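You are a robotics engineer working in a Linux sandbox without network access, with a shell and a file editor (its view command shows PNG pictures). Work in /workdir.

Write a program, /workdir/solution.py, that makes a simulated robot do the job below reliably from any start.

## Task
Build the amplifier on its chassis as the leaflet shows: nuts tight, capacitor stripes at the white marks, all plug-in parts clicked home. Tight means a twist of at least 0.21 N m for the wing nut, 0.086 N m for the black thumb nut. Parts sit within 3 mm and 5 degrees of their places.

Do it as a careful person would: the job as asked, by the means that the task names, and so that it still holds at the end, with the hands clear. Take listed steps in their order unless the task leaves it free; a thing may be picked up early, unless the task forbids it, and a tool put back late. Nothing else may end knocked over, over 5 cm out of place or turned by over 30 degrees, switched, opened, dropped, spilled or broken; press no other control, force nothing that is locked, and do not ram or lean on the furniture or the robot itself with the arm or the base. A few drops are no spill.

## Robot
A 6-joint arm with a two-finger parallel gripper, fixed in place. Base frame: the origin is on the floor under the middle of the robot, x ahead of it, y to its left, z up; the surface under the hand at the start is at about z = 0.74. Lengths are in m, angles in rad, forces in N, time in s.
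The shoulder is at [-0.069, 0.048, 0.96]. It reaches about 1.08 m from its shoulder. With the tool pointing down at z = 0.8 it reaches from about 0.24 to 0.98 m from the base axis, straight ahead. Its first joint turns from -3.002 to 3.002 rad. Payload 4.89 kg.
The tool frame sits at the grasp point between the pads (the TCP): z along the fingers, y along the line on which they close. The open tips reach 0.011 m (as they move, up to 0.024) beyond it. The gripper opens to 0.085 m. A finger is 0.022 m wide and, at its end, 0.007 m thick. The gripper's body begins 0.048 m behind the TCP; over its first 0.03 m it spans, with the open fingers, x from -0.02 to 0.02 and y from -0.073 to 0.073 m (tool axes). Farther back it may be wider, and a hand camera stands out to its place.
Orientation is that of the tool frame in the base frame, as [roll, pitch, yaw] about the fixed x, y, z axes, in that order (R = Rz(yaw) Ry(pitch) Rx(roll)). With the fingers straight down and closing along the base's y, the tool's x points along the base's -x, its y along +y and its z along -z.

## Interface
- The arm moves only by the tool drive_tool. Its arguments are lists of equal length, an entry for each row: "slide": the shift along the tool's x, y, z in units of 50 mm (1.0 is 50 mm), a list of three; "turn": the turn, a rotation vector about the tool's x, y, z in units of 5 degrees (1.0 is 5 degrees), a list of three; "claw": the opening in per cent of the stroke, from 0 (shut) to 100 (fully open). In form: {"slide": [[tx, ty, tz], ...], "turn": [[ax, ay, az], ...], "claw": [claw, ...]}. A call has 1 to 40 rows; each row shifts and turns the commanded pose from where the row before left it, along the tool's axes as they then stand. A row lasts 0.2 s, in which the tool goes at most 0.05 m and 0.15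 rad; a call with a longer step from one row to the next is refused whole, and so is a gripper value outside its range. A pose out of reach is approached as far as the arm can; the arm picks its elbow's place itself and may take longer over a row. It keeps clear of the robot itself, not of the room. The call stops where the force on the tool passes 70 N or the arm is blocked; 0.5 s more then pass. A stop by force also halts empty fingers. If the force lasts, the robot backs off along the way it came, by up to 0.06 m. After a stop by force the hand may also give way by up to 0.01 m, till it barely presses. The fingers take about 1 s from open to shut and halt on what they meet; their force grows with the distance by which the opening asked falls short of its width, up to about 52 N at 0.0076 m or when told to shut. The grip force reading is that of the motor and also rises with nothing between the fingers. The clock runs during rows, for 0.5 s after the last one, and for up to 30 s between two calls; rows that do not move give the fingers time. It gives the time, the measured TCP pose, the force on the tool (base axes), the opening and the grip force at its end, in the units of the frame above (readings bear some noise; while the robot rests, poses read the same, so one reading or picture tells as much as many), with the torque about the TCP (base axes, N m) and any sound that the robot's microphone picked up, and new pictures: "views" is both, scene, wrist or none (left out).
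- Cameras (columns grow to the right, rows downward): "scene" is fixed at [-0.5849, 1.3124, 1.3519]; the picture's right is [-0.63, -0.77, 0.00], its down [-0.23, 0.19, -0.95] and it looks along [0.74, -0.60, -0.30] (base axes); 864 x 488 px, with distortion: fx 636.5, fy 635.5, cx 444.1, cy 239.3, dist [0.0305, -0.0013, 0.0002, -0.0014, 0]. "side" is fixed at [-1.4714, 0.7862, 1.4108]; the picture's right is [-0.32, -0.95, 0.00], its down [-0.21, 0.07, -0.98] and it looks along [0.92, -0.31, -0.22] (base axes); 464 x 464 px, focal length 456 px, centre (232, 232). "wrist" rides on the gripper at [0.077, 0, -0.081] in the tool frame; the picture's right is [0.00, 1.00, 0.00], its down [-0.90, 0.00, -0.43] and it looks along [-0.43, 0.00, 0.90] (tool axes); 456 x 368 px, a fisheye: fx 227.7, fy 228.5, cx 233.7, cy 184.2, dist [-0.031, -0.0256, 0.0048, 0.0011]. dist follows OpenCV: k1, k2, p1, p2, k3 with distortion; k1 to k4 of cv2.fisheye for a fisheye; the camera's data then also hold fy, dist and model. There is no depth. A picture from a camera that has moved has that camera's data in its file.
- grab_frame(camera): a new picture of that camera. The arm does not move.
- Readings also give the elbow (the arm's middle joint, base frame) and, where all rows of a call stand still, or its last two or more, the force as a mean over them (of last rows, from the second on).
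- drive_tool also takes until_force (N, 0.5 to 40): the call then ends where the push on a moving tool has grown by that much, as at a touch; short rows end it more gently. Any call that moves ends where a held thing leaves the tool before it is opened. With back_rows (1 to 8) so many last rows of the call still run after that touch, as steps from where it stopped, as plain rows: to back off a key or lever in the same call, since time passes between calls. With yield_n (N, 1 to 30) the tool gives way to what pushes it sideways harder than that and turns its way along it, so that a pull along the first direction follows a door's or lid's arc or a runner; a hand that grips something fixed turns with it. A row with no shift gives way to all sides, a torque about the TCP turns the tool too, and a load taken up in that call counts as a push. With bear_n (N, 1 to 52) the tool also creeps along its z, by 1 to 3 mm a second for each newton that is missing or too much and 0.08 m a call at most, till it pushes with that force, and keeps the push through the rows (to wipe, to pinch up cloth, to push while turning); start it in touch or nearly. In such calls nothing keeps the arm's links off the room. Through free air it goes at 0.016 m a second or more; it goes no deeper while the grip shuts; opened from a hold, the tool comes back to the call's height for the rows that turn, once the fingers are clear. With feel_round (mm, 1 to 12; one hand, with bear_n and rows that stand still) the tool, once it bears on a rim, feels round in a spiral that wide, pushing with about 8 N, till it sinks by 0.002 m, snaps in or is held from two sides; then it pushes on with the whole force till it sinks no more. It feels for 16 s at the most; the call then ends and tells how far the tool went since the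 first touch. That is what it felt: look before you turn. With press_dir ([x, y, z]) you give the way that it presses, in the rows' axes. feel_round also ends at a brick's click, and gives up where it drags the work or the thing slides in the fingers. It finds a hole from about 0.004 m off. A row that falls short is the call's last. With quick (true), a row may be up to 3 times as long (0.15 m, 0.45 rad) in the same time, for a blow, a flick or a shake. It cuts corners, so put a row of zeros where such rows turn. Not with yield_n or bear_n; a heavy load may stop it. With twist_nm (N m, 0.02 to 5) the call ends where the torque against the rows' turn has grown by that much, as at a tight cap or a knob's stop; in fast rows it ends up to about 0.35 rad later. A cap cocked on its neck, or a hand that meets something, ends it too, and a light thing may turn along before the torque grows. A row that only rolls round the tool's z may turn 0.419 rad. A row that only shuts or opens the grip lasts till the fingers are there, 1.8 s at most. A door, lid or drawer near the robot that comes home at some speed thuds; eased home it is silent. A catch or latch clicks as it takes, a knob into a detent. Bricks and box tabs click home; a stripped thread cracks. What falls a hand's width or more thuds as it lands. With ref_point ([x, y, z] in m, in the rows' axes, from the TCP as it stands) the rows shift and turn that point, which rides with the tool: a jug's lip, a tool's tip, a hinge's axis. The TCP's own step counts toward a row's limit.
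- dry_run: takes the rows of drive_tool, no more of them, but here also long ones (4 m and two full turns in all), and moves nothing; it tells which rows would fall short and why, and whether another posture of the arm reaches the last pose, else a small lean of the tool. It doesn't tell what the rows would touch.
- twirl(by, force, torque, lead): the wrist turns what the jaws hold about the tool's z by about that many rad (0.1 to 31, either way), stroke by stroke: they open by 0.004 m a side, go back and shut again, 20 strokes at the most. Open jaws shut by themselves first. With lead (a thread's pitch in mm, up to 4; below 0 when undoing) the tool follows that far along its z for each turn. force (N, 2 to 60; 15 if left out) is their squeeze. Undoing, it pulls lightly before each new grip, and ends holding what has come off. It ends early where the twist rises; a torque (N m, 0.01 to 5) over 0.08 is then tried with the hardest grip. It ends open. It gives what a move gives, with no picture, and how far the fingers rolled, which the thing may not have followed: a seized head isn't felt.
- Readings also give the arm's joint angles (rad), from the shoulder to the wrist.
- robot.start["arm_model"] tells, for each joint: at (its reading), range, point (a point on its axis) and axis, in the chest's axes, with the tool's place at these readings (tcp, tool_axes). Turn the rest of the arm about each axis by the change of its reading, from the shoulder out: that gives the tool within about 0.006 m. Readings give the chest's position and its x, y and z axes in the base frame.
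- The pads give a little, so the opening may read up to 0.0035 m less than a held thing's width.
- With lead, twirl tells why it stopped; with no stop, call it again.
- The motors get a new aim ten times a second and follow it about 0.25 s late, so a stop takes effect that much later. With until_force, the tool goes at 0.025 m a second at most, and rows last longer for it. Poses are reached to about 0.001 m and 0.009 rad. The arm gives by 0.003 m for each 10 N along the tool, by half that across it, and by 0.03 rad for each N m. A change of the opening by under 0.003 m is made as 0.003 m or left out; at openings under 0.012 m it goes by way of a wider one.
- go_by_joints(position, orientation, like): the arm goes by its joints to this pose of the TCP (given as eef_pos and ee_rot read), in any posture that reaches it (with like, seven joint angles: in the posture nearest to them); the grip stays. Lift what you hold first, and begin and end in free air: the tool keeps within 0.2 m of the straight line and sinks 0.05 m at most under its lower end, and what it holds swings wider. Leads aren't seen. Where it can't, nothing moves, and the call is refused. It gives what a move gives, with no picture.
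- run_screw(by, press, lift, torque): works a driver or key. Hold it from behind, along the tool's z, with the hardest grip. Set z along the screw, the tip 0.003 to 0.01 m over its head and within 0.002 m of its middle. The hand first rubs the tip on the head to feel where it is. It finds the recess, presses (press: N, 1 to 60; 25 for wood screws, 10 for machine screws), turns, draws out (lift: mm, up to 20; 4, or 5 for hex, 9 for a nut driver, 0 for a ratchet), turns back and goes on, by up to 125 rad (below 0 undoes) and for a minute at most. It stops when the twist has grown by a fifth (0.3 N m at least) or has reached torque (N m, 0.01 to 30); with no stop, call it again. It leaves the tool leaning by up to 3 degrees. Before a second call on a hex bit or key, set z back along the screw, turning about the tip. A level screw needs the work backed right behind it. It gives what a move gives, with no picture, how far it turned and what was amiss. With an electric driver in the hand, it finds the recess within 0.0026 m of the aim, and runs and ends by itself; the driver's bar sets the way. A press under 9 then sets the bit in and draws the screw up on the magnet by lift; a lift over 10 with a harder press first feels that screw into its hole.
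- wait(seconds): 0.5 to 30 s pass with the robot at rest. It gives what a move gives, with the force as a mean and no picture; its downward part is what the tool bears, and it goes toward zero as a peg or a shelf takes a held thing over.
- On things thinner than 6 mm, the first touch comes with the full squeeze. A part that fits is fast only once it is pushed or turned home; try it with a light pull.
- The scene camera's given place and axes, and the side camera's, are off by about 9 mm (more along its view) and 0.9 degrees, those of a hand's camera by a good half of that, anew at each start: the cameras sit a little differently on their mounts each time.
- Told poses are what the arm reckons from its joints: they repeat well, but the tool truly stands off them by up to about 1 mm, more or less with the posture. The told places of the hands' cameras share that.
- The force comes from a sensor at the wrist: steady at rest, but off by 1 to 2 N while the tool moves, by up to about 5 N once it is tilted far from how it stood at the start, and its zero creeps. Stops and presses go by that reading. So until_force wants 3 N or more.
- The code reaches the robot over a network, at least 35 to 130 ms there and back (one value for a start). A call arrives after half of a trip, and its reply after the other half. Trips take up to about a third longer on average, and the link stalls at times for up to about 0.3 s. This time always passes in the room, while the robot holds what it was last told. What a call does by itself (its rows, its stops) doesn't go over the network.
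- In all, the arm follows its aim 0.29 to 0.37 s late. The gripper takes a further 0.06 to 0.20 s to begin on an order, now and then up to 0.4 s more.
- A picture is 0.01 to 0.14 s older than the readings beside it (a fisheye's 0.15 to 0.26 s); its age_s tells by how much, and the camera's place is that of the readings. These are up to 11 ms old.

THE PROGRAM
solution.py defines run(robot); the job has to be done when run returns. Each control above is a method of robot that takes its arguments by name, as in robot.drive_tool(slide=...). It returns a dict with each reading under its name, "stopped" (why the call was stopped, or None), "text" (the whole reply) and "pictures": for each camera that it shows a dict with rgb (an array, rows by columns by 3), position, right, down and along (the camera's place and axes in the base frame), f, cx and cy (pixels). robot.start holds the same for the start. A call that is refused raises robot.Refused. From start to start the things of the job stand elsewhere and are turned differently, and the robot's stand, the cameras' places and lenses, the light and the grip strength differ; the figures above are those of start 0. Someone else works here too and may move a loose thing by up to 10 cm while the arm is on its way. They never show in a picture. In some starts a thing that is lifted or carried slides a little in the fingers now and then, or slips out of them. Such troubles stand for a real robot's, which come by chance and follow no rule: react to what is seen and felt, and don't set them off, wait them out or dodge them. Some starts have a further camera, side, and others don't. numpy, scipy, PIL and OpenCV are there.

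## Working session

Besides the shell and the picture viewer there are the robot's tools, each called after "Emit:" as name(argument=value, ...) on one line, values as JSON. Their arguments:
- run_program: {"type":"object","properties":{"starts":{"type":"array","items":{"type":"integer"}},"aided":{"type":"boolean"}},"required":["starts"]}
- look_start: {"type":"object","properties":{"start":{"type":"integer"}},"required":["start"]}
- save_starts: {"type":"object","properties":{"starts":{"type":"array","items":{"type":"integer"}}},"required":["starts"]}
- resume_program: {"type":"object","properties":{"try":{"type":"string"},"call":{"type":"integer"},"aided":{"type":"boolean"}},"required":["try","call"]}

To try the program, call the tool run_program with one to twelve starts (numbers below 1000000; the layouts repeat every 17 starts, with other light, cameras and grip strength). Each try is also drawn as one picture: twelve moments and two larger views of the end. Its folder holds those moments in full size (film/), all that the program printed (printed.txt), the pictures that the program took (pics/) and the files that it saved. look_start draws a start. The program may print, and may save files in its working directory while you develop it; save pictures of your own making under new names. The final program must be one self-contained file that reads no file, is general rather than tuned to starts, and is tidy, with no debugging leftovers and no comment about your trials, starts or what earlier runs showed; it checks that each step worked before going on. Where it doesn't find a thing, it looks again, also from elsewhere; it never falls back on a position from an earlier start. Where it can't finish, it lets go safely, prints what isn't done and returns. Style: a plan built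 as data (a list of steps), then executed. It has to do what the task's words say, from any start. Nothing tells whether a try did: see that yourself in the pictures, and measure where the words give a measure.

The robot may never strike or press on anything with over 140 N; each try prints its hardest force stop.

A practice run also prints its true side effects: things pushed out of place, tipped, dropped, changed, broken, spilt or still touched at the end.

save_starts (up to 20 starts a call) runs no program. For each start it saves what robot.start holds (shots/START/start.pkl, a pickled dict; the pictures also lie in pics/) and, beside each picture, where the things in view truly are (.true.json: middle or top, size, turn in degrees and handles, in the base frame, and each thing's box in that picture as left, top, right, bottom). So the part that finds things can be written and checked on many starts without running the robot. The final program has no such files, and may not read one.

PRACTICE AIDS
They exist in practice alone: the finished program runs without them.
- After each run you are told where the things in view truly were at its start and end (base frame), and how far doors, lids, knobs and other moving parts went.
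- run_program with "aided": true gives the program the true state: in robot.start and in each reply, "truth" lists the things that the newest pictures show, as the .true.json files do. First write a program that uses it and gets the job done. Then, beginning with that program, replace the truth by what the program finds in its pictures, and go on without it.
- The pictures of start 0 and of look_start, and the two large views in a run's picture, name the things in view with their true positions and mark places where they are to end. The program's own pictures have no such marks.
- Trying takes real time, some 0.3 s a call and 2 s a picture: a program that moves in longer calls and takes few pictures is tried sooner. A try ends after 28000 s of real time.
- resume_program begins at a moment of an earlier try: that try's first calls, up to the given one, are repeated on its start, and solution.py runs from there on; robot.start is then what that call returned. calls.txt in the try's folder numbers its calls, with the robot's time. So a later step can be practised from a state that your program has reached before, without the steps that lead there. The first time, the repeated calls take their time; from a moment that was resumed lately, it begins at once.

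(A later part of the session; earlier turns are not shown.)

Emit:
run_program(starts=[34,35,36,37,38,39,40,41,42,43,44,45], aided=true)

```text
start 34: the program ran to its end; ended at 308 s after 118 calls; force stops 0; side effects: none; picture: runs/040_start34/film.png
truly, at the start (base frame, m): rubber pad middle [0.188, 0.711, 0.762], turned -45.0 degrees; ring transformer middle [0.245, 0.638, 0.755], turned -162.0 degrees; clamp disc middle [0.249, 0.772, 0.762], turned -45.0 degrees; green main board middle [0.842, 0.391, 0.753], turned -62.0 degrees; wing nut middle [0.322, 0.713, 0.746], turned 117.0 degrees; black thumb nut middle [0.174, 0.502, 0.748], turned 6.0 degrees; black thumb nut middle [0.165, 0.828, 0.748], turned 57.0 degrees; white ceramic fuse middle [0.72, 0.173, 0.753], turned -44.0 degrees; white ceramic fuse middle [0.742, 0.196, 0.753], turned -44.0 degrees; yellow fuse cover middle [0.662, 0.101, 0.749], turned 117.0 degrees; blue relay middle [0.267, 0.927, 0.746], turned -96.0 degrees; striped capacitor middle [0.643, 0.248, 0.752], turned 25.0 degrees; striped capacitor middle [0.765, 0.268, 0.752], turned -144.0 degrees; red amplifier card middle [0.336, 0.428, 0.747], turned 20.0 degrees; red amplifier card middle [0.557, 0.215, 0.747], turned -19.0 degrees; blue control board middle [0.298, 0.273, 0.755], turned -132.0 degrees
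truly, at the end (base frame, m): rubber pad middle [0.37, 0.607, 0.75], turned -27.0 degrees; ring transformer middle [0.245, 0.638, 0.755], turned -162.0 degrees; clamp disc middle [0.244, 0.773, 0.762], turned -47.0 degrees; green main board middle [0.842, 0.391, 0.753], turned -62.0 degrees; wing nut middle [0.322, 0.713, 0.746], turned 117.0 degrees; black thumb nut middle [0.174, 0.502, 0.748], turned 6.0 degrees; black thumb nut middle [0.165, 0.828, 0.748], turned 57.0 degrees; yellow fuse cover middle [0.662, 0.101, 0.749], turned 117.0 degrees; blue relay middle [0.267, 0.927, 0.746], turned -96.0 degrees; striped capacitor middle [0.643, 0.248, 0.752], turned 25.0 degrees; striped capacitor middle [0.765, 0.268, 0.752], turned -144.0 degrees; red amplifier card middle [0.336, 0.428, 0.747], turned 20.0 degrees; red amplifier card middle [0.557, 0.215, 0.747], turned -19.0 degrees; blue control board middle [0.298, 0.273, 0.755], turned -132.0 degrees; grey ribbed knob middle [0.508, 0.158, 0.748], turned -86.0 degrees; orange ribbed knob middle [0.656, 0.368, 0.748], turned -120.0 degrees
48 Setback: the fingers did not close on the rubber pad.
62 Setback: the fingers did not close on the rubber pad.
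75 Setback: the fingers did not close on the rubber pad.
105 Setback: the arm stopped: stopped in row 2: the held thing left the tool; the commanded pose is now the measured one.
111 Setback: there is no room to grip the rubber pad.
116 Setback: there is no room to grip the rubber pad.
118 left: 19 rubber pad on the bolt real 371

start 35: the program ran to its end; ended at 256 s after 119 calls; force stops 0; side effects: none; picture: runs/040_start35/film.png
truly, at the start (base frame, m): rubber pad middle [0.301, 0.594, 0.762], turned -54.0 degrees; ring transformer middle [0.352, 0.395, 0.755], turned -1.0 degrees; clamp disc middle [0.371, 0.645, 0.762], turned -54.0 degrees; green main board middle [0.985, 0.293, 0.753], turned 98.0 degrees; wing nut middle [0.439, 0.622, 0.746], turned 25.0 degrees; black thumb nut middle [0.286, 0.523, 0.748], turned -171.0 degrees; black thumb nut middle [0.188, 0.499, 0.748], turned -159.0 degrees; yellow fuse cover middle [0.556, 0.229, 0.749], turned 11.0 degrees; blue relay middle [0.371, 0.539, 0.746], turned 98.0 degrees; striped capacitor middle [0.768, 0.152, 0.752], turned 40.0 degrees; striped capacitor middle [0.784, 0.216, 0.752], turned -96.0 degrees; red amplifier card middle [0.727, 0.266, 0.747], turned 141.0 degrees; red amplifier card middle [0.477, 0.274, 0.747], turned 97.0 degrees; blue control board middle [0.612, -0.007, 0.755], turned -30.0 degrees; grey ribbed knob middle [0.896, 0.117, 0.748], turned 97.0 degrees; grey ribbed knob middle [0.868, 0.087, 0.748], turned 3.0 degrees
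truly, at the end (base frame, m): rubber pad middle [0.289, 0.604, 0.762], turned -47.0 degrees; ring transformer middle [0.352, 0.395, 0.755], turned -1.0 degrees; clamp disc middle [0.368, 0.646, 0.762], turned -55.0 degrees; green main board middle [0.985, 0.293, 0.753], turned 98.0 degrees; wing nut middle [0.439, 0.622, 0.746], turned 25.0 degrees; black thumb nut middle [0.286, 0.523, 0.748], turned -171.0 degrees; black thumb nut middle [0.188, 0.499, 0.748], turned -159.0 degrees; yellow fuse cover middle [0.556, 0.229, 0.749], turned 11.0 degrees; blue relay middle [0.371, 0.539, 0.746], turned 98.0 degrees; striped capacitor middle [0.768, 0.152, 0.752], turned 40.0 degrees; striped capacitor middle [0.784, 0.216, 0.752], turned -96.0 degrees; red amplifier card middle [0.727, 0.266, 0.747], turned 141.0 degrees; red amplifier card middle [0.477, 0.274, 0.747], turned 97.0 degrees; blue control board middle [0.612, -0.007, 0.755], turned -30.0 degrees; grey ribbed knob middle [0.896, 0.117, 0.748], turned 97.0 degrees; grey ribbed knob middle [0.868, 0.087, 0.748], turned 3.0 degrees
47 Setback: the fingers did not close on the rubber pad.
61 Setback: the fingers did not close on the rubber pad.
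75 Setback: the fingers did not close on the rubber pad.
89 Setback: the fingers did not close on the rubber pad.
103 Setback: the fingers did not close on the rubber pad.
117 Setback: the fingers did not close on the rubber pad.
119 left: 19 rubber pad on the bolt real 249

start 36: the program ran to its end; ended at 244 s after 100 calls; force stops 0; side effects: none; picture: runs/040_start36/film.png
truly, at the start (base frame, m): rubber pad middle [0.339, 0.521, 0.762], turned -24.0 degrees; ring transformer middle [0.306, 0.374, 0.755], turned -64.0 degrees; clamp disc middle [0.374, 0.599, 0.762], turned -24.0 degrees; green main board middle [0.936, 0.368, 0.753], turned 166.0 degrees; wing nut middle [0.462, 0.641, 0.746], turned 99.0 degrees; black thumb nut middle [0.249, 0.459, 0.748], turned -46.0 degrees; black thumb nut middle [0.243, 0.522, 0.748], turned 9.0 degrees; yellow fuse cover middle [0.88, 0.181, 0.749], turned 69.0 degrees; blue relay middle [0.288, 0.671, 0.746], turned -2.0 degrees; striped capacitor middle [0.569, -0.028, 0.752], turned 135.0 degrees; striped capacitor middle [0.805, 0.243, 0.76], turned -116.0 degrees; red amplifier card middle [0.407, 0.275, 0.747], turned 64.0 degrees; red amplifier card middle [0.788, 0.089, 0.747], turned 126.0 degrees; blue control board middle [0.725, 0.23, 0.755], turned -69.0 degrees; disc rest middle [0.357, 0.56, 0.75], turned -24.0 degrees; amplifier chassis middle [0.527, 0.385, 0.767], turned -45.0 degrees
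truly, at the end (base frame, m): rubber pad middle [0.442, 0.427, 0.75], turned -100.0 degrees; ring transformer middle [0.306, 0.374, 0.755], turned -64.0 degrees; clamp disc middle [0.371, 0.605, 0.762], turned -29.0 degrees; green main board middle [0.936, 0.368, 0.753], turned 166.0 degrees; wing nut middle [0.462, 0.641, 0.746], turned 99.0 degrees; black thumb nut middle [0.249, 0.459, 0.748], turned -46.0 degrees; black thumb nut middle [0.243, 0.522, 0.748], turned 9.0 degrees; white ceramic fuse middle [0.84, -0.006, 0.753], turned -27.0 degrees; white ceramic fuse middle [0.855, 0.023, 0.753], turned -27.0 degrees; blue relay middle [0.288, 0.671, 0.746], turned -2.0 degrees; striped capacitor middle [0.569, -0.028, 0.752], turned 135.0 degrees; striped capacitor middle [0.805, 0.243, 0.76], turned -116.0 degrees; red amplifier card middle [0.407, 0.275, 0.747], turned 64.0 degrees; red amplifier card middle [0.788, 0.089, 0.747], turned 126.0 degrees; blue control board middle [0.725, 0.23, 0.755], turned -69.0 degrees; amplifier chassis middle [0.527, 0.385, 0.767], turned -45.0 degrees
47 Setback: the fingers did not close on the rubber pad.
61 Setback: the fingers did not close on the rubber pad.
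75 Setback: the fingers did not close on the rubber pad.
80 Setback: there is no room to grip the rubber pad.
100 CRASH
~~~^^^^^^^^^^^^^^^^^^
  File "/workdir/src/p90_job.py", line 84, in lay
    self.bring_in(step, base, seat)
    ~~~~~~~~~~~~~^^^^^^^^^^^^^^^^^^
  File "/workdir/src/p90_job.py", line 75, in bring_in
    goal, highest = self.line_up(step, base, seat), step.rest + min(3.0, 0.55 * (step.entry - step.rest))
                    ~~~~~~~~~~~~^^^^^^^^^^^^^^^^^^
  File "/workdir/dev/job.py", line 30, in <lambda>
    old=getattr(cls,name); setattr(cls,name,lambda s,*a,**k:f(old,s,*a,**k))
                                                            ~^^^^^^^^^^^^^^
  File "/workdir/dev/job.py", line 65, in _
    V,so,P0,P,f,ar=S.fits[-1]
                   ~~~~~~^^^^
IndexError: list index out of range

start 37: the program ran to its end; ended at 359 s after 142 calls; force stops 0; side effects: none; picture: runs/040_start37/film.png
truly, at the start (base frame, m): rubber pad middle [0.489, 0.307, 0.762], turned -111.0 degrees; ring transformer middle [0.647, 0.182, 0.755], turned -93.0 degrees; clamp disc middle [0.57, 0.276, 0.762], turned -111.0 degrees; green main board middle [0.736, -0.478, 0.753], turned 89.0 degrees; wing nut middle [0.484, 0.179, 0.746], turned 107.0 degrees; black thumb nut middle [0.315, 0.367, 0.748], turned -108.0 degrees; black thumb nut middle [0.392, 0.389, 0.748], turned 93.0 degrees; white ceramic fuse middle [0.346, -0.523, 0.753], turned -51.0 degrees; white ceramic fuse middle [0.371, -0.503, 0.753], turned -51.0 degrees; yellow fuse cover middle [0.616, -0.277, 0.749], turned 13.0 degrees; blue relay middle [0.356, 0.182, 0.746], turned 15.0 degrees; striped capacitor middle [0.424, -0.391, 0.752], turned 122.0 degrees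; striped capacitor middle [0.717, -0.24, 0.752], turned 43.0 degrees; red amplifier card middle [0.4, -0.124, 0.747], turned -25.0 degrees; red amplifier card middle [0.384, -0.205, 0.747], turned -110.0 degrees; blue control board middle [0.565, -0.468, 0.755], turned -77.0 degrees
truly, at the end (base frame, m): rubber pad middle [0.542, 0.07, 0.75], turned 89.0 degrees; ring transformer middle [0.647, 0.182, 0.755], turned -93.0 degrees; clamp disc middle [0.568, 0.281, 0.762], turned -114.0 degrees; green main board middle [0.736, -0.478, 0.753], turned 89.0 degrees; wing nut middle [0.484, 0.179, 0.746], turned 107.0 degrees; black thumb nut middle [0.315, 0.367, 0.748], turned -108.0 degrees; black thumb nut middle [0.392, 0.389, 0.748], turned 93.0 degrees; yellow fuse cover middle [0.616, -0.277, 0.749], turned 13.0 degrees; blue relay middle [0.356, 0.182, 0.746], turned 15.0 degrees; striped capacitor middle [0.424, -0.391, 0.752], turned 122.0 degrees; striped capacitor middle [0.717, -0.24, 0.752], turned 43.0 degrees; red amplifier card middle [0.4, -0.124, 0.747], turned -25.0 degrees; red amplifier card middle [0.384, -0.205, 0.747], turned -110.0 degrees; blue control board middle [0.565, -0.468, 0.755], turned -77.0 degrees; grey ribbed knob middle [0.826, -0.164, 0.748], turned 113.0 degrees; grey ribbed knob middle [0.532, -0.396, 0.748], turned 143.0 degrees
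48 Setback: the fingers did not close on the rubber pad.
63 Setback: the fingers did not close on the rubber pad.
78 Setback: the fingers did not close on the rubber pad.
130 Setback: the rubber pad stopped 48.5 mm over its seat.
135 Setback: there is no room to grip the rubber pad.
140 Setback: there is no room to grip the rubber pad.
142 left: 19 rubber pad on the bolt real 407

start 38: the program ran to its end; ended at 306 s after 117 calls; force stops 0; side effects: none; picture: runs/040_start38/film.png
truly, at the start (base frame, m): rubber pad middle [0.274, 0.678, 0.762], turned -25.0 degrees; ring transformer middle [0.203, 0.608, 0.755], turned 113.0 degrees; clamp disc middle [0.31, 0.756, 0.762], turned -25.0 degrees; green main board middle [0.956, 0.499, 0.753], turned 10.0 degrees; wing nut middle [0.284, 0.834, 0.746], turned 4.0 degrees; black thumb nut middle [0.096, 0.652, 0.748], turned -140.0 degrees; black thumb nut middle [0.144, 0.723, 0.748], turned 135.0 degrees; yellow fuse cover middle [0.888, 0.202, 0.749], turned -19.0 degrees; blue relay middle [0.32, 0.623, 0.746], turned -147.0 degrees; striped capacitor middle [0.816, 0.33, 0.76], turned 8.0 degrees; striped capacitor middle [0.767, 0.293, 0.76], turned -80.0 degrees; red amplifier card middle [0.384, 0.494, 0.747], turned 174.0 degrees; red amplifier card middle [0.701, 0.317, 0.75], turned 42.0 degrees; blue control board middle [0.741, 0.391, 0.755], turned -35.0 degrees; grey ribbed knob middle [0.431, 0.219, 0.748], turned 91.0 degrees; grey ribbed knob middle [0.551, 0.252, 0.748], turned -53.0 degrees
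truly, at the end (base frame, m): rubber pad middle [0.435, 0.605, 0.75], turned 15.0 degrees; ring transformer middle [0.203, 0.608, 0.755], turned 113.0 degrees; clamp disc middle [0.312, 0.756, 0.762], turned -23.0 degrees; green main board middle [0.956, 0.499, 0.753], turned 10.0 degrees; wing nut middle [0.284, 0.834, 0.746], turned 4.0 degrees; black thumb nut middle [0.096, 0.652, 0.748], turned -140.0 degrees; black thumb nut middle [0.144, 0.723, 0.748], turned 135.0 degrees; yellow fuse cover middle [0.888, 0.202, 0.749], turned -19.0 degrees; blue relay middle [0.32, 0.623, 0.746], turned -147.0 degrees; striped capacitor middle [0.816, 0.33, 0.76], turned 8.0 degrees; striped capacitor middle [0.767, 0.293, 0.76], turned -80.0 degrees; red amplifier card middle [0.384, 0.494, 0.747], turned 174.0 degrees; red amplifier card middle [0.701, 0.317, 0.75], turned 42.0 degrees; blue control board middle [0.741, 0.391, 0.755], turned -35.0 degrees; grey ribbed knob middle [0.431, 0.219, 0.748], turned 91.0 degrees; grey ribbed knob middle [0.551, 0.252, 0.748], turned -53.0 degrees
47 Setback: the fingers did not close on the rubber pad.
61 Setback: the fingers did not close on the rubber pad.
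75 Setback: the fingers did not close on the rubber pad.
105 Setback: the arm stopped: stopped in row 4: the held thing left the tool; the commanded pose is now the measured one.
110 Setback: there is no room to grip the rubber pad.
115 Setback: there is no room to grip the rubber pad.
117 left: 19 rubber pad on the bolt real 379

start 39: the program ran to its end; ended at 262 s after 102 calls; force stops 0; side effects: none; picture: runs/040_start39/film.png
truly, at the start (base frame, m): rubber pad middle [0.268, 0.56, 0.762], turned -41.0 degrees; ring transformer middle [0.177, 0.472, 0.755], turned -150.0 degrees; clamp disc middle [0.325, 0.625, 0.762], turned -41.0 degrees; green main board middle [0.901, 0.312, 0.753], turned 123.0 degrees; wing nut middle [0.545, 0.545, 0.746], turned 64.0 degrees; black thumb nut middle [0.09, 0.598, 0.748], turned -25.0 degrees; black thumb nut middle [0.211, 0.421, 0.748], turned -135.0 degrees; yellow fuse cover middle [0.721, -0.078, 0.749], turned 110.0 degrees; blue relay middle [0.42, 0.632, 0.746], turned 101.0 degrees; striped capacitor middle [0.709, 0.118, 0.752], turned 43.0 degrees; striped capacitor middle [0.838, 0.134, 0.752], turned -49.0 degrees; red amplifier card middle [0.84, -0.038, 0.747], turned -73.0 degrees; red amplifier card middle [0.728, 0.034, 0.747], turned 87.0 degrees; blue control board middle [0.445, 0.186, 0.755], turned -40.0 degrees; grey ribbed knob middle [0.561, 0.115, 0.748], turned 44.0 degrees; grey ribbed knob middle [0.468, 0.096, 0.748], turned -168.0 degrees
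truly, at the end (base frame, m): rubber pad middle [0.292, 0.547, 0.757], turned -49.0 degrees; ring transformer middle [0.177, 0.472, 0.755], turned -150.0 degrees; clamp disc middle [0.327, 0.624, 0.762], turned -40.0 degrees; green main board middle [0.901, 0.312, 0.753], turned 123.0 degrees; wing nut middle [0.545, 0.545, 0.746], turned 64.0 degrees; black thumb nut middle [0.09, 0.598, 0.748], turned -25.0 degrees; black thumb nut middle [0.211, 0.421, 0.748], turned -135.0 degrees; yellow fuse cover middle [0.721, -0.078, 0.749], turned 110.0 degrees; blue relay middle [0.42, 0.632, 0.746], turned 101.0 degrees; striped capacitor middle [0.709, 0.118, 0.752], turned 43.0 degrees; striped capacitor middle [0.838, 0.134, 0.752], turned -49.0 degrees; red amplifier card middle [0.84, -0.038, 0.747], turned -73.0 degrees; red amplifier card middle [0.728, 0.034, 0.747], turned 87.0 degrees; blue control board middle [0.445, 0.186, 0.755], turned -40.0 degrees; disc rest middle [0.3, 0.59, 0.75], turned -39.0 degrees; scrap tray middle [0.13, 0.724, 0.751], turned -45.0 degrees
47 Setback: the fingers did not close on the rubber pad.
60 Setback: the fingers did not close on the rubber pad.
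73 Setback: the fingers did not close on the rubber pad.
86 Setback: the fingers did not close on the rubber pad.
91 Setback: there is no room to grip the rubber pad.
100 Setback: there is no room to grip the rubber pad.
102 left: 19 rubber pad on the bolt real 313

start 40: the program ran to its end; ended at 245 s after 114 calls; force stops 0; side effects: none; picture: runs/040_start40/film.png
truly, at the start (base frame, m): rubber pad middle [0.283, 0.55, 0.762], turned -43.0 degrees; ring transformer middle [0.347, 0.223, 0.755], turned -62.0 degrees; clamp disc middle [0.342, 0.613, 0.762], turned -43.0 degrees; green main board middle [0.953, 0.202, 0.753], turned 36.0 degrees; wing nut middle [0.438, 0.542, 0.746], turned 54.0 degrees; black thumb nut middle [0.275, 0.432, 0.748], turned 148.0 degrees; black thumb nut middle [0.26, 0.63, 0.748], turned -56.0 degrees; yellow fuse cover middle [1.049, 0.034, 0.749], turned 12.0 degrees; blue relay middle [0.294, 0.365, 0.746], turned 59.0 degrees; striped capacitor middle [0.733, -0.091, 0.752], turned -112.0 degrees; striped capacitor middle [0.74, 0.06, 0.752], turned 67.0 degrees; red amplifier card middle [0.651, 0.027, 0.747], turned 54.0 degrees; red amplifier card middle [0.83, 0.062, 0.747], turned 73.0 degrees; blue control board middle [0.722, 0.202, 0.755], turned 128.0 degrees; grey ribbed knob middle [0.522, 0.102, 0.748], turned 146.0 degrees; grey ribbed knob middle [0.865, 0.482, 0.748], turned -132.0 degrees
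truly, at the end (base frame, m): rubber pad middle [0.308, 0.536, 0.757], turned -48.0 degrees; ring transformer middle [0.347, 0.223, 0.755], turned -62.0 degrees; clamp disc middle [0.346, 0.612, 0.762], turned -41.0 degrees; green main board middle [0.953, 0.202, 0.753], turned 36.0 degrees; wing nut middle [0.438, 0.542, 0.746], turned 54.0 degrees; black thumb nut middle [0.275, 0.432, 0.748], turned 148.0 degrees; black thumb nut middle [0.26, 0.63, 0.748], turned -56.0 degrees; yellow fuse cover middle [1.049, 0.034, 0.749], turned 12.0 degrees; blue relay middle [0.294, 0.365, 0.746], turned 59.0 degrees; striped capacitor middle [0.733, -0.091, 0.752], turned -112.0 degrees; striped capacitor middle [0.74, 0.06, 0.752], turned 67.0 degrees; red amplifier card middle [0.651, 0.027, 0.747], turned 54.0 degrees; red amplifier card middle [0.83, 0.062, 0.747], turned 73.0 degrees; blue control board middle [0.722, 0.202, 0.755], turned 128.0 degrees; grey ribbed knob middle [0.522, 0.102, 0.748], turned 146.0 degrees; grey ribbed knob middle [0.865, 0.482, 0.748], turned -132.0 degrees
47 Setback: the fingers did not close on the rubber pad.
60 Setback: the fingers did not close on the rubber pad.
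73 Setback: the fingers did not close on the rubber pad.
86 Setback: the fingers did not close on the rubber pad.
99 Setback: the fingers did not close on the rubber pad.
112 Setback: the fingers did not close on the rubber pad.
114 left: 19 rubber pad on the bolt real 253

start 41: the program ran to its end; ended at 263 s after 114 calls; force stops 0; side effects: none; picture: runs/040_start41/film.png
truly, at the start (base frame, m): rubber pad middle [0.198, 0.728, 0.762], turned -49.0 degrees; ring transformer middle [0.23, 0.638, 0.755], turned 131.0 degrees; clamp disc middle [0.263, 0.784, 0.762], turned -49.0 degrees; green main board middle [0.832, 0.457, 0.753], turned -106.0 degrees; wing nut middle [0.372, 0.769, 0.746], turned -34.0 degrees; black thumb nut middle [0.126, 0.504, 0.748], turned -163.0 degrees; black thumb nut middle [0.101, 0.739, 0.748], turned 63.0 degrees; white ceramic fuse middle [0.679, 0.062, 0.753], turned -35.0 degrees; white ceramic fuse middle [0.698, 0.089, 0.753], turned -35.0 degrees; yellow fuse cover middle [0.894, 0.154, 0.749], turned 165.0 degrees; blue relay middle [0.319, 0.728, 0.746], turned -157.0 degrees; striped capacitor middle [0.746, 0.212, 0.752], turned 111.0 degrees; striped capacitor middle [0.69, 0.296, 0.752], turned 28.0 degrees; red amplifier card middle [0.444, 0.344, 0.747], turned -153.0 degrees; red amplifier card middle [0.378, 0.393, 0.747], turned -62.0 degrees; blue control board middle [0.497, 0.167, 0.755], turned -170.0 degrees
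truly, at the end (base frame, m): rubber pad middle [0.202, 0.729, 0.762], turned -52.0 degrees; ring transformer middle [0.23, 0.638, 0.755], turned 131.0 degrees; clamp disc middle [0.264, 0.785, 0.762], turned -49.0 degrees; green main board middle [0.832, 0.457, 0.753], turned -106.0 degrees; wing nut middle [0.372, 0.769, 0.746], turned -34.0 degrees; black thumb nut middle [0.126, 0.504, 0.748], turned -163.0 degrees; black thumb nut middle [0.101, 0.739, 0.748], turned 63.0 degrees; yellow fuse cover middle [0.894, 0.154, 0.749], turned 165.0 degrees; blue relay middle [0.319, 0.728, 0.746], turned -157.0 degrees; striped capacitor middle [0.746, 0.212, 0.752], turned 111.0 degrees; striped capacitor middle [0.69, 0.296, 0.752], turned 28.0 degrees; red amplifier card middle [0.444, 0.344, 0.747], turned -153.0 degrees; red amplifier card middle [0.378, 0.393, 0.747], turned -62.0 degrees; blue control board middle [0.497, 0.167, 0.755], turned -170.0 degrees; grey ribbed knob middle [0.399, 0.252, 0.748], turned 157.0 degrees; grey ribbed knob middle [0.64, 0.415, 0.748], turned -166.0 degrees
47 Setback: the fingers did not close on the rubber pad.
60 Setback: the fingers did not close on the rubber pad.
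73 Setback: the fingers did not close on the rubber pad.
86 Setback: the fingers did not close on the rubber pad.
99 Setback: the fingers did not close on the rubber pad.
112 Setback: the fingers did not close on the rubber pad.
114 left: 19 rubber pad on the bolt real 270

start 42: the program ran to its end; ended at 279 s after 121 calls; force stops 0; side effects: none; picture: runs/040_start42/film.png
truly, at the start (base frame, m): rubber pad middle [0.313, 0.695, 0.762], turned -38.0 degrees; ring transformer middle [0.1, 0.587, 0.755], turned -149.0 degrees; clamp disc middle [0.366, 0.763, 0.762], turned -38.0 degrees; green main board middle [0.908, 0.396, 0.753], turned 29.0 degrees; wing nut middle [0.448, 0.712, 0.746], turned -170.0 degrees; black thumb nut middle [0.29, 0.569, 0.748], turned -86.0 degrees; black thumb nut middle [0.179, 0.646, 0.748], turned 42.0 degrees; yellow fuse cover middle [0.796, 0.129, 0.749], turned -62.0 degrees; blue relay middle [0.137, 0.706, 0.746], turned -141.0 degrees; striped capacitor middle [0.705, 0.199, 0.752], turned -68.0 degrees; striped capacitor middle [0.781, 0.286, 0.752], turned -112.0 degrees; red amplifier card middle [0.467, 0.348, 0.747], turned 28.0 degrees; red amplifier card middle [0.681, 0.24, 0.753], turned -30.0 degrees; blue control board middle [0.719, 0.443, 0.755], turned -46.0 degrees; grey ribbed knob middle [0.498, 0.214, 0.748], turned -112.0 degrees; grey ribbed knob middle [0.432, 0.179, 0.748], turned 0.0 degrees
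truly, at the end (base frame, m): rubber pad middle [0.291, 0.714, 0.76], turned -48.0 degrees; ring transformer middle [0.1, 0.587, 0.755], turned -149.0 degrees; clamp disc middle [0.363, 0.766, 0.762], turned -43.0 degrees; green main board middle [0.908, 0.396, 0.753], turned 29.0 degrees; wing nut middle [0.448, 0.712, 0.746], turned -170.0 degrees; black thumb nut middle [0.29, 0.569, 0.748], turned -86.0 degrees; black thumb nut middle [0.179, 0.646, 0.748], turned 42.0 degrees; yellow fuse cover middle [0.796, 0.129, 0.749], turned -62.0 degrees; blue relay middle [0.137, 0.706, 0.746], turned -141.0 degrees; striped capacitor middle [0.705, 0.199, 0.752], turned -68.0 degrees; striped capacitor middle [0.781, 0.286, 0.752], turned -112.0 degrees; red amplifier card middle [0.467, 0.348, 0.747], turned 28.0 degrees; red amplifier card middle [0.681, 0.24, 0.753], turned -30.0 degrees; blue control board middle [0.719, 0.443, 0.755], turned -46.0 degrees; grey ribbed knob middle [0.498, 0.214, 0.748], turned -112.0 degrees; grey ribbed knob middle [0.432, 0.179, 0.748], turned 0.0 degrees
47 Setback: the fingers did not close on the rubber pad.
61 Setback: the fingers did not close on the rubber pad.
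75 Setback: the fingers did not close on the rubber pad.
90 Setback: the fingers did not close on the rubber pad.
104 Setback: the fingers did not close on the rubber pad.
119 Setback: the fingers did not close on the rubber pad.
121 left: 19 rubber pad on the bolt real 285

start 43: the program ran to its end; ended at 255 s after 114 calls; force stops 0; side effects: none; picture: runs/040_start43/film.png
truly, at the start (base frame, m): rubber pad middle [0.267, 0.622, 0.762], turned -41.0 degrees; ring transformer middle [0.368, 0.606, 0.755], turned -39.0 degrees; clamp disc middle [0.323, 0.688, 0.762], turned -41.0 degrees; green main board middle [0.858, 0.402, 0.753], turned 60.0 degrees; wing nut middle [0.424, 0.708, 0.746], turned 61.0 degrees; black thumb nut middle [0.167, 0.438, 0.748], turned -31.0 degrees; black thumb nut middle [0.235, 0.739, 0.748], turned -93.0 degrees; yellow fuse cover middle [0.475, 0.105, 0.749], turned 75.0 degrees; blue relay middle [0.127, 0.511, 0.746], turned -4.0 degrees; striped capacitor middle [0.768, 0.085, 0.752], turned 55.0 degrees; striped capacitor middle [0.754, 0.267, 0.752], turned -124.0 degrees; red amplifier card middle [0.963, 0.263, 0.747], turned -57.0 degrees; red amplifier card middle [0.528, 0.206, 0.747], turned 63.0 degrees; blue control board middle [0.437, 0.26, 0.755], turned -161.0 degrees; grey ribbed knob middle [0.725, 0.127, 0.748], turned -52.0 degrees; grey ribbed knob middle [0.819, -0.004, 0.748], turned 176.0 degrees
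truly, at the end (base frame, m): rubber pad middle [0.293, 0.604, 0.755], turned -47.0 degrees; ring transformer middle [0.368, 0.606, 0.755], turned -39.0 degrees; clamp disc middle [0.325, 0.687, 0.762], turned -39.0 degrees; green main board middle [0.858, 0.402, 0.753], turned 60.0 degrees; wing nut middle [0.424, 0.708, 0.746], turned 61.0 degrees; black thumb nut middle [0.167, 0.438, 0.748], turned -31.0 degrees; black thumb nut middle [0.235, 0.739, 0.748], turned -93.0 degrees; yellow fuse cover middle [0.475, 0.105, 0.749], turned 75.0 degrees; blue relay middle [0.127, 0.511, 0.746], turned -4.0 degrees; striped capacitor middle [0.768, 0.085, 0.752], turned 55.0 degrees; striped capacitor middle [0.754, 0.267, 0.752], turned -124.0 degrees; red amplifier card middle [0.963, 0.263, 0.747], turned -57.0 degrees; red amplifier card middle [0.528, 0.206, 0.747], turned 63.0 degrees; blue control board middle [0.437, 0.26, 0.755], turned -161.0 degrees; grey ribbed knob middle [0.725, 0.127, 0.748], turned -52.0 degrees; grey ribbed knob middle [0.819, -0.004, 0.748], turned 176.0 degrees
47 Setback: the fingers did not close on the rubber pad.
60 Setback: the fingers did not close on the rubber pad.
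73 Setback: the fingers did not close on the rubber pad.
86 Setback: the fingers did not close on the rubber pad.
99 Setback: the fingers did not close on the rubber pad.
112 Setback: the fingers did not close on the rubber pad.
114 left: 19 rubber pad on the bolt real 260

start 44: the program ran to its end; ended at 707 s after 383 calls; force stops 0; side effects: none; picture: runs/040_start44/film.png
truly, at the start (base frame, m): rubber pad middle [0.111, 0.675, 0.762], turned -41.0 degrees; ring transformer middle [0.252, 0.64, 0.755], turned -37.0 degrees; clamp disc middle [0.168, 0.739, 0.762], turned -41.0 degrees; green main board middle [0.836, 0.477, 0.753], turned -37.0 degrees; wing nut middle [0.449, 0.685, 0.746], turned -109.0 degrees; black thumb nut middle [0.229, 0.507, 0.748], turned -153.0 degrees; black thumb nut middle [-0.009, 0.621, 0.748], turned 144.0 degrees; yellow fuse cover middle [0.804, 0.228, 0.749], turned -153.0 degrees; blue relay middle [0.131, 0.87, 0.746], turned -165.0 degrees; striped capacitor middle [0.713, 0.182, 0.752], turned 77.0 degrees; striped capacitor middle [0.651, 0.435, 0.752], turned 32.0 degrees; red amplifier card middle [0.503, 0.201, 0.747], turned -33.0 degrees; red amplifier card middle [0.463, 0.253, 0.747], turned 83.0 degrees; blue control board middle [0.616, 0.362, 0.755], turned 92.0 degrees; orange ribbed knob middle [0.52, 0.127, 0.748], turned 114.0 degrees; amplifier chassis middle [0.421, 0.491, 0.767], turned -45.0 degrees
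truly, at the end (base frame, m): rubber pad middle [0.332, 0.571, 0.75], turned 9.0 degrees; ring transformer middle [0.332, 0.57, 0.767], turned -52.0 degrees; clamp disc middle [0.332, 0.571, 0.784], turned -68.0 degrees; green main board middle [0.836, 0.477, 0.753], turned -37.0 degrees; wing nut middle [0.332, 0.571, 0.794], turned -112.0 degrees; black thumb nut middle [0.229, 0.507, 0.748], turned -153.0 degrees; black thumb nut middle [-0.009, 0.621, 0.748], turned 144.0 degrees; white ceramic fuse middle [0.739, 0.264, 0.753], turned -38.0 degrees; white ceramic fuse middle [0.759, 0.289, 0.753], turned -38.0 degrees; yellow fuse cover middle [0.804, 0.228, 0.749], turned -153.0 degrees; blue relay middle [0.131, 0.87, 0.746], turned -165.0 degrees; striped capacitor middle [0.713, 0.182, 0.752], turned 77.0 degrees; striped capacitor middle [0.651, 0.435, 0.752], turned 32.0 degrees; red amplifier card middle [0.503, 0.201, 0.747], turned -33.0 degrees; red amplifier card middle [0.463, 0.253, 0.747], turned 83.0 degrees; blue control board middle [0.616, 0.362, 0.755], turned 92.0 degrees
48 Setback: the fingers did not close on the rubber pad.
63 Setback: the fingers did not close on the rubber pad.
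78 Setback: the fingers did not close on the rubber pad.
383 Setback: there is no free way.
383 CRASH
in _
    k,m=t.kind,t.middle; V=old(s,t); log(f' examine {k.name}->{t.kind.name} merit {t.merit:.2f} at',inch(s,t.middle),'moved',r1(t.middle-m,1e3),'z',r1(t.pose[2,:3]),'DOUBT'*bool(t.doubted),vs_truth(t))
                           ~~~^^^^^
  File "/workdir/src/p75_scout.py", line 155, in examine
    kind, pose, views = thing.kind, thing.pose, [self.look_closely(thing, 0)]
                                                 ~~~~~~~~~~~~~~~~~^^^^^^^^^^
  File "/workdir/src/p75_scout.py", line 127, in look_closely
    astray = 0.1 * abs(angles[5] - now[5]) if yaw is None else abs(wrapped(towards - yaw))
                                   ~~~^^^
TypeError: 'NoneType' object is not subscriptable

start 45: the program ran to its end; ended at 789 s after 383 calls; force stops 0; side effects: none; picture: runs/040_start45/film.png
truly, at the start (base frame, m): rubber pad middle [0.23, 0.688, 0.762], turned -33.0 degrees; ring transformer middle [0.35, 0.393, 0.755], turned -19.0 degrees; clamp disc middle [0.277, 0.76, 0.762], turned -33.0 degrees; green main board middle [0.885, 0.45, 0.753], turned 165.0 degrees; wing nut middle [0.299, 0.626, 0.748], turned -40.0 degrees; black thumb nut middle [0.106, 0.68, 0.748], turned 133.0 degrees; black thumb nut middle [0.199, 0.796, 0.748], turned -76.0 degrees; white ceramic fuse middle [0.744, 0.184, 0.753], turned -39.0 degrees; yellow fuse cover middle [0.768, 0.024, 0.749], turned -132.0 degrees; blue relay middle [0.228, 0.584, 0.746], turned 36.0 degrees; striped capacitor middle [0.673, 0.021, 0.752], turned -141.0 degrees; striped capacitor middle [0.752, 0.264, 0.752], turned 137.0 degrees; red amplifier card middle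 [0.865, 0.136, 0.747], turned -42.0 degrees; red amplifier card middle [0.806, 0.259, 0.747], turned 0.0 degrees; blue control board middle [0.437, 0.18, 0.755], turned 98.0 degrees; grey ribbed knob middle [0.911, 0.245, 0.748], turned -138.0 degrees
truly, at the end (base frame, m): rubber pad middle [0.404, 0.571, 0.75], turned -18.0 degrees; ring transformer middle [0.404, 0.571, 0.767], turned -19.0 degrees; clamp disc middle [0.404, 0.571, 0.784], turned -52.0 degrees; green main board middle [0.885, 0.45, 0.753], turned 165.0 degrees; wing nut middle [0.299, 0.626, 0.748], turned -40.0 degrees; black thumb nut middle [0.106, 0.68, 0.748], turned 133.0 degrees; black thumb nut middle [0.199, 0.796, 0.748], turned -76.0 degrees; yellow fuse cover middle [0.768, 0.024, 0.749], turned -132.0 degrees; blue relay middle [0.228, 0.584, 0.746], turned 36.0 degrees; striped capacitor middle [0.673, 0.021, 0.752], turned -141.0 degrees; striped capacitor middle [0.752, 0.264, 0.752], turned 137.0 degrees; red amplifier card middle [0.865, 0.136, 0.747], turned -42.0 degrees; red amplifier card middle [0.806, 0.259, 0.747], turned 0.0 degrees; blue control board middle [0.437, 0.18, 0.755], turned 98.0 degrees; grey ribbed knob middle [0.911, 0.245, 0.748], turned -138.0 degrees; grey ribbed knob middle [0.629, 0.046, 0.748], turned 157.0 degrees
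47 Setback: the fingers did not close on the rubber pad.
62 Setback: the fingers did not close on the rubber pad.
77 Setback: the fingers did not close on the rubber pad.
91 Setback: the fingers did not close on the rubber pad.
105 Setback: the fingers did not close on the rubber pad.
376 Setback: there is no free way.
377 Setback: there is no free way.
378 Setback: there is no free way.
379 Setback: there is no free way.
380 Setback: there is no free way.
381 Setback: there is no free way.
383 left: 16 wing nut real 636
```

```bash
cd /workdir; for s in 35 37 44; do echo "--- $s"; head -40 runs/040_start$s/log.txt | cut -c1-220; done; head -30 runs/038_start3/log.txt | cut -c1-200
```

```text
--- 35
35 stock 108 s level -0.1 mount [1.6, 1.7, -13.2, 5.9, 8.6, -14.1] [('chassis', 1.0), ('leaflet', 1.0), ('main bo', 0.52), ('rubber ', 0.66), ('clamp d', 0.6), ('ring tr', 0.57), ('fuse co', 0.66), ('control', 0.43), ('a
35 == rubber pad on the bolt clock 71 real 108
39  examine rubber pad->rubber pad merit 1.21 at [-306.4, -55.0, 22.0] moved [-2.8, -2.1, -0.0] z [-0.0, -0.0, 1.0]  | true ubber pad d[-0.3, -1.5, -0.1] tilt 0
39  take cost -0.27 lean 0/0 w56 tip [0.0, 0.0, 2.0]
45   stop: stopped in row 1: the held thing left the tool; the commande [-0.3, 0.0, 0.3] 0.0365
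47 !! Setback: the fingers did not close on the rubber pad.
48 == rubber pad on the bolt clock 116 real 143
53  examine rubber pad->rubber pad merit 1.18 at [-306.6, -54.2, 22.0] moved [0.3, 0.5, 0.0] z [-0.0, -0.0, 1.0]  | true ubber pad d[-0.8, -0.9, -0.1] tilt 0
53  take cost -0.27 lean 0/0 w56 tip [0.0, 0.0, 2.0]
59   stop: stopped in row 1: the held thing left the tool; the commande [0.2, 0.7, 0.6] 0.0365
61 !! Setback: the fingers did not close on the rubber pad.
62 == rubber pad on the bolt clock 143 real 167
67  examine rubber pad->rubber pad merit 1.18 at [-305.9, -53.8, 22.0] moved [0.7, -0.1, 0.0] z [0.0, -0.0, 1.0]  | true ubber pad d[-1.1, -1.1, -0.1] tilt 0
67  take cost -0.27 lean 0/0 w56 tip [0.0, 0.0, 2.0]
75 !! Setback: the fingers did not close on the rubber pad.
76 == rubber pad on the bolt clock 170 real 186
81  examine rubber pad->rubber pad merit 1.09 at [-298.0, -51.1, 22.0] moved [7.3, -3.5, 0.0] z [-0.0, -0.0, 1.0]  | true ubber pad d[-0.6, -0.7, -0.1] tilt 0
81  take cost -0.27 lean 0/0 w56 tip [0.0, 0.0, 2.0]
87   stop: stopped in row 1: the held thing left the tool; the commande [0.6, -0.9, 1.7] 0.036
89 !! Setback: the fingers did not close on the rubber pad.
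90 == rubber pad on the bolt clock 199 real 207
95  examine rubber pad->rubber pad merit 1.16 at [-306.6, -53.5, 22.0] moved [-7.8, 4.4, 0.0] z [-0.0, -0.0, 1.0]  | true ubber pad d[-0.3, -1.3, -0.1] tilt 0
95  take cost -0.27 lean 0/0 w56 tip [0.0, 0.0, 2.0]
103 !! Setback: the fingers did not close on the rubber pad.
104 == rubber pad on the bolt clock 227 real 229
109  examine rubber pad->rubber pad merit 1.17 at [-314.8, -55.2, 22.0] moved [-7.2, 4.6, 0.0] z [-0.0, -0.0, 1.0]  | true ubber pad d[-0.3, -1.7, -0.1] tilt 0
109  take cost -0.27 lean 0/0 w56 tip [0.0, 0.0, 2.0]
117 !! Setback: the fingers did not close on the rubber pad.
119 !! left: 19 rubber pad on the bolt real 249
--- 37
35 stock 130 s level -0.1 mount [-1.2, 1.6, 9.6, -2.6, -7.0, -1.0] [('chassis', 1.0), ('leaflet', 1.0), ('main bo', 0.59), ('rubber ', 0.64), ('clamp d', 0.6), ('ring tr', 0.61), ('fuse co', 0.64), ('control', 0.41), ('a
35 == rubber pad on the bolt clock 77 real 130
39  examine rubber pad->rubber pad merit 1.21 at [-356.2, -49.6, 22.0] moved [-2.1, 0.1, -0.0] z [-0.0, -0.0, 1.0]  | true ubber pad d[0.0, -0.8, -0.1] tilt 0
39  take cost -0.27 lean 0/0 w56 tip [0.0, 0.0, 2.0]
48 !! Setback: the fingers did not close on the rubber pad.
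49 == rubber pad on the bolt clock 123 real 162
54  examine rubber pad->rubber pad merit 1.34 at [-363.7, -50.5, 22.0] moved [-0.8, 7.6, 0.0] z [0.0, -0.0, 1.0]  | true ubber pad d[0.2, -1.3, -0.1] tilt 0
54  take cost -0.27 lean 0/0 w56 tip [0.0, 0.0, 2.0]
63 !! Setback: the fingers did not close on the rubber pad.
64 == rubber pad on the bolt clock 154 real 181
69  examine rubber pad->rubber pad merit 1.31 at [-372.8, -51.1, 22.0] moved [-0.6, 9.0, 0.0] z [0.0, -0.0, 1.0]  | true ubber pad d[-0.4, -0.2, -0.1] tilt 0
69  take cost -0.27 lean 0/0 w56 tip [0.0, 0.0, 2.0]
78 !! Setback: the fingers did not close on the rubber pad.
79 == rubber pad on the bolt clock 185 real 200
83  examine rubber pad->rubber pad merit 0.71 at [-382.1, -50.9, 17.6] moved [0.3, 9.3, -4.4] z [0.0, -0.3, 0.9]  | true ubber pad d[0.8, -0.9, -3.5] tilt 25
83  take cost 0.25 lean 5/15 w56 tip [-7.7, 0.0, -0.1]
92    hover [-0.1, 0.1, 0.0] 0.22 gap 0.0561 F [-0.4, -0.1, -0.4]
103   sink -1.4:-0 -2.2:-0 -3.0:-0 -4.1:0 -5.5:-0 -6.6:-0 -7.0:1 -7.5:3 F [-0.3, -0.5, 3.8]
110  examine rubber pad->rubber pad merit 1.30 at [-429.9, 98.8, 2.0] moved [-0.7, -0.7, 2.4] z [-0.0, -0.0, 1.0]  | true ubber pad d[0.5, -0.0, -0.1] tilt 0
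110  take cost -0.27 lean 0/0 w56 tip [0.0, 0.0, 2.0]
119    hover [-0.3, -0.6, 0.0] 0.35 gap 0.0543 F [-0.4, 0.5, 0.1]
123   hold [-0.6, -0.3, 0.6] [0.1, 0.1, -0.0] 0.74 [-0.7, -0.2, 0.9] [0.5, -0.1, -0.0] 0.76 | true ubber pad d[0.4, -0.0, -0.3] tilt 1
124   lined up: off [0.3, -0.8] [-3.5, -1.5, -4.7]
124   base [0.2, -0.0, 0.0] 0.63
126   sink 48.1:9 F [-10.5, -8.3, 9.5]
129   stop: stopped in row 1: the held thing left the tool; the commande [-2.6, -1.5, 1.0] 0.036
130   FEEL [1.1, -0.8, 0.4] h 48.5 push 0 
130 !! Setback: the rubber pad stopped 48.5 mm over its seat.
131 == rubber pad on the bolt clock 283 real 286
135  examine rubber pad->rubber pad merit 0.66 at [-118.1, 4.5, 2.0] moved [7.9, 3.2, -0.0] z [0.0, 0.0, 1.0]  | true ubber pad d[1.3, -2.1, -8.1] tilt 0
135 !! Setback: there is no room to grip the rubber pad.
136 == rubber pad on the bolt clock 321 real 355
140  examine rubber pad->rubber pad merit 0.62 at [-123.1, 2.9, 2.0] moved [-1.6, 5.0, 0.0] z [0.0, 0.0, 1.0]  | true ubber pad d[-0.3, 2.9, -8.1] tilt 0
140 !! Setback: there is no room to grip the rubber pad.
142 !! left: 19 rubber pad on the bolt real 407
--- 44
35 stock 137 s level 0.3 mount [1.9, 6.2, -4.7, -5.4, -4.9, -2.7] [('chassis', 1.0), ('leaflet', 1.0), ('main bo', 0.46), ('rubber ', 0.69), ('clamp d', 0.6), ('ring tr', 0.59), ('fuse co', 0.69), ('control', 0.38), ('am
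35 == rubber pad on the bolt clock 76 real 137
39  examine rubber pad->rubber pad merit 1.31 at [-348.2, -83.7, 22.0] moved [0.0, 0.0, -0.0] z [-0.0, -0.0, 1.0]  | true ubber pad d[-1.3, -0.5, 0.3] tilt 0
39  take cost -0.27 lean 0/0 w56 tip [0.0, 0.0, 2.0]
47   stop: stopped in row 3: the held thing left the tool; the commande [0.2, 0.1, 1.2] 0.0361
48 !! Setback: the fingers did not close on the rubber pad.
49 == rubber pad on the bolt clock 124 real 167
54  examine rubber pad->rubber pad merit 1.07 at [-340.3, -79.0, 22.0] moved [8.8, -2.3, 0.0] z [-0.0, -0.0, 1.0]  | true ubber pad d[-1.5, -0.8, 0.3] tilt 0
54  take cost -0.27 lean 0/0 w56 tip [0.0, 0.0, 2.0]
63 !! Setback: the fingers did not close on the rubber pad.
64 == rubber pad on the bolt clock 154 real 188
69  examine rubber pad->rubber pad merit 1.09 at [-333.4, -74.9, 22.0] moved [7.7, -1.9, 0.0] z [-0.0, -0.0, 1.0]  | true ubber pad d[-1.7, 0.2, 0.3] tilt 0
69  take cost -0.27 lean 0/0 w56 tip [0.0, 0.0, 2.0]
76   stop: stopped in row 1: the held thing left the tool; the commande [0.0, -0.3, 2.1] 0.0363
78 !! Setback: the fingers did not close on the rubber pad.
79 == rubber pad on the bolt clock 184 real 207
84  examine rubber pad->rubber pad merit 1.15 at [-326.0, -69.9, 20.8] moved [8.7, -1.6, -1.2] z [-0.4, 0.1, 0.9]  | true ubber pad d[-0.9, -0.5, 0.1] tilt 26
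84  take cost 0.80 lean 26/0 w56 tip [2.0, -0.3, 2.0]
93    hover [-0.1, 0.1, -0.0] 0.77 gap 0.0539 F [-0.6, 0.3, -0.1]
98   hold [-0.2, 0.3, -0.4] [-0.0, -0.1, 0.0] 0.79 [-0.1, 0.3, -0.5] [0.0, -0.1, -0.0] 0.79 | true ubber pad d[-1.1, 0.0, 0.2] tilt 1
99   lined up: off [-0.6, 0.1] [-2.4, -4.6, 0.2]
99   base [0.2, -0.3, 0.0] 0.65
125   sink 23.3:-0 21.3:0 19.0:0 17.2:0 15.0:0 12.9:0 10.9:0 8.8:0 6.9:0 4.6:0 2.6:0 0.9:0 -0.2:3 -0.2:7 F [-1.1, -0.5, 7.0]
129 == ring transformer on the pad clock 264 real 286
133  examine ring transformer->ring transformer merit 1.23 at [-224.1, -8.0, 15.1] moved [0.1, -0.2, -0.0] z [-0.0, -0.0, 1.0]  | true ansformer d[-1.1, -0.1, 0.5] tilt 0
133  take cost -1.00 lean 0/0 w58 tip [-0.0, 0.0, 24.0]
142    hover [0.2, 0.1, 0.0] 0.70 gap 0.0576 F [-0.2, 0.7, -3.9]
146   hold [-0.4, 0.3, 0.2] [0.0, 0.1, -0.0] 0.47 [3.5, 0.3, -3.0] [0.2, 5.8, -0.0] 0.62 | true ansformer d[-0.7, 0.1, 0.3] tilt 0
147   lined up: off [-0.3, 0.3] [-1.3, 5.5, -3.0]
147   base [-0.2, 0.0, 0.0] 0.56
171   sink 22.6:-0 20.7:-0 18.5:-0 16.7:-0 14.7:-0 12.5:-0 10.6:-0 8.4:-0 6.7:-0 4.8:-0 2.9:-0 0.9:-0 -0.2:3 -0.3:7 F [-0.6, -0.1, 4.4]
176 == clamp disc on the transformer clock 346 real 362
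180  examine clamp disc->clamp disc merit 1.39 at [-349.4, 6.5, 22.0] moved [0.1, 0.6, 0.0] z [0.0, -0.0, 1.0]  | true lamp disc d[-0.6, -0.2, 0.3] tilt 0
180  take cost -0.72 lean 0/0 w48 tip [0.0, 0.0, -1.0]
190    hover [0.0, 0.0, -0.0] 0.63 gap 0.0475 F [-0.1, 0.2, -1.3]
194   hold [0.6, 0.3, -0.0] [-0.0, 0.0, 0.0] 0.53 [0.7, 0.3, -0.2] [-0.4, 0.1, 0.0] 0.53 | true lamp disc d[-1.3, 0.0, 0.8] tilt 0
195   lined up: off [-0.5, 0.2] [0.9, -0.9, 3.1]
195   base [-0.1, -0.1, 0.0] 0.62
204   sink 10.4:0 9.3:-0 7.0:0 5.0:0 2.7:0 0.6:0 0.1:3 0.1:8 F [-0.9, -0.9, 7.0]
209 == wing nut clock 402 real 421
35 stock 63 s level -0.3 mount [-2.5, -2.3, -10.8, 1.6, -1.2, 7.9] [('chassis', 1.0), ('leaflet', 1.0), ('main bo', np.float64(0.6)), ('rubber ', np.float64(0.67)), ('clamp d', np.float64(0.61)), ('ri
35 == rubber pad on the bolt clock 80 real 63
39  examine rubber pad->rubber pad merit 1.28 at [-356.7, -50.1, 22.0] moved [-2.8, -0.2, -0.0] z [-0.0, 0.0, 1.0]  | true ubber pad d[1.2, -0.4, -0.3] tilt 0
39  take cost -0.27 lean 0/0 w56 tip [0.0, 0.0, 2.0]
50    hover [-0.3, -0.0, -0.0] 0.54 gap 0.0551 F [0.1, -0.5, -1.1]
54   hold [-0.1, 0.1, 0.5] [0.1, 0.9, -0.0] 0.82 [-0.3, 0.1, 0.8] [0.2, 0.6, -0.0] 0.83 | true ubber pad d[0.9, -0.4, -0.1] tilt 1
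55   lined up: off [0.3, -0.2] [0.3, 0.3, -1.9]
55   base [0.1, -0.2, 0.0] 0.58
81   sink 23.0:0 20.9:-0 18.7:0 16.8:1 14.9:0 12.4:-0 10.9:-0 8.5:0 6.8:-0 5.0:0 2.8:-0 1.1:0 0.6:4 0.2:8 F [-1.4, -1.1, 8.0]
86 == ring transformer on the pad clock 180 real 148
90  examine ring transformer->ring transformer merit 1.27 at [-232.5, 107.9, 15.1] moved [-0.7, 1.2, -0.0] z [-0.0, -0.0, 1.0]  | true ansformer d[0.9, -0.1, -0.2] tilt 0
90  take cost -1.00 lean 0/0 w58 tip [-0.0, 0.0, 24.0]
100    hover [0.0, 0.1, -0.0] 0.70 gap 0.058 F [0.8, -0.3, -4.1]
104   hold [0.3, -0.1, 0.0] [0.0, 3.3, -0.0] 0.70 [2.1, -0.1, -1.3] [0.1, 5.2, -0.0] 0.72 | true ansformer d[0.7, -0.3, 0.5] tilt 0
105   lined up: off [0.0, -0.3] [1.8, -1.0, 1.6]
105   base [-0.5, -0.1, 0.0] 0.61
128   sink 25.5:-0 23.4:-0 21.4:-0 19.4:-0 17.3:-0 15.4:0 13.5:-0 11.4:0 9.5:0 7.5:-0 5.4:-0 3.4:0 1.7:0 1.5:6 F [-0.0, -0.0, 2.8]
133 == clamp disc on the transformer clock 260 real 221
137  examine clamp disc->clamp disc merit 1.36 at [-325.8, 30.4, 22.0] moved [0.1, -0.1, -0.0] z [-0.0, 0.0, 1.0]  | true lamp disc d[0.6, -0.1, -0.3] tilt 0
137  take cost -0.72 lean 0/0 w48 tip [-0.0, 0.0, 5.0]
147    hover [-0.0, 0.0, -0.0] 0.62 gap 0.0473 F [0.2, 0.1, -1.0]
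151   hold [0.7, -0.2, 0.1] [-0.0, 0.1, -0.0] 0.63 [0.7, -0.2, 0.2] [-0.3, 0.0, -0.0] 0.63 | true lamp disc d[-0.1, -0.7, -0.0] tilt 0
152   lined up: off [-0.5, 0.1] [-2.2, 1.3, -0.8]
152   base [0.1, 0.0, 0.0] 0.63
160   sink 11.0:0 8.7:0 6.7:0 5.5:0 3.2:-0 1.6:2 1.5:6 F [-0.7, 0.3, 5.2]
165 == wing nut clock 317 real 281
169  examine wing nut->wing nut merit 1.03 at [-227.9, -55.4, 6.0] moved [-0.3, 0.4, -0.0] z [0.0, 1.0, 0.0]  | true wing nut d[0.4, -0.8, -0.3] tilt 90
169  take cost 0.23 lean 60/30 w32 tip [0.0, -5.6, 8.5]
180    hover [-0.1, 0.1, -0.0] 0.42 gap 0.032 F [2.5, -0.1, -2.7]
189   sink -0.8:-0 -2.0:-0 -2.9:0 -4.0:-0 -4.3:2 -4.3:3 F [0.1, 0.1, 4.3]
```

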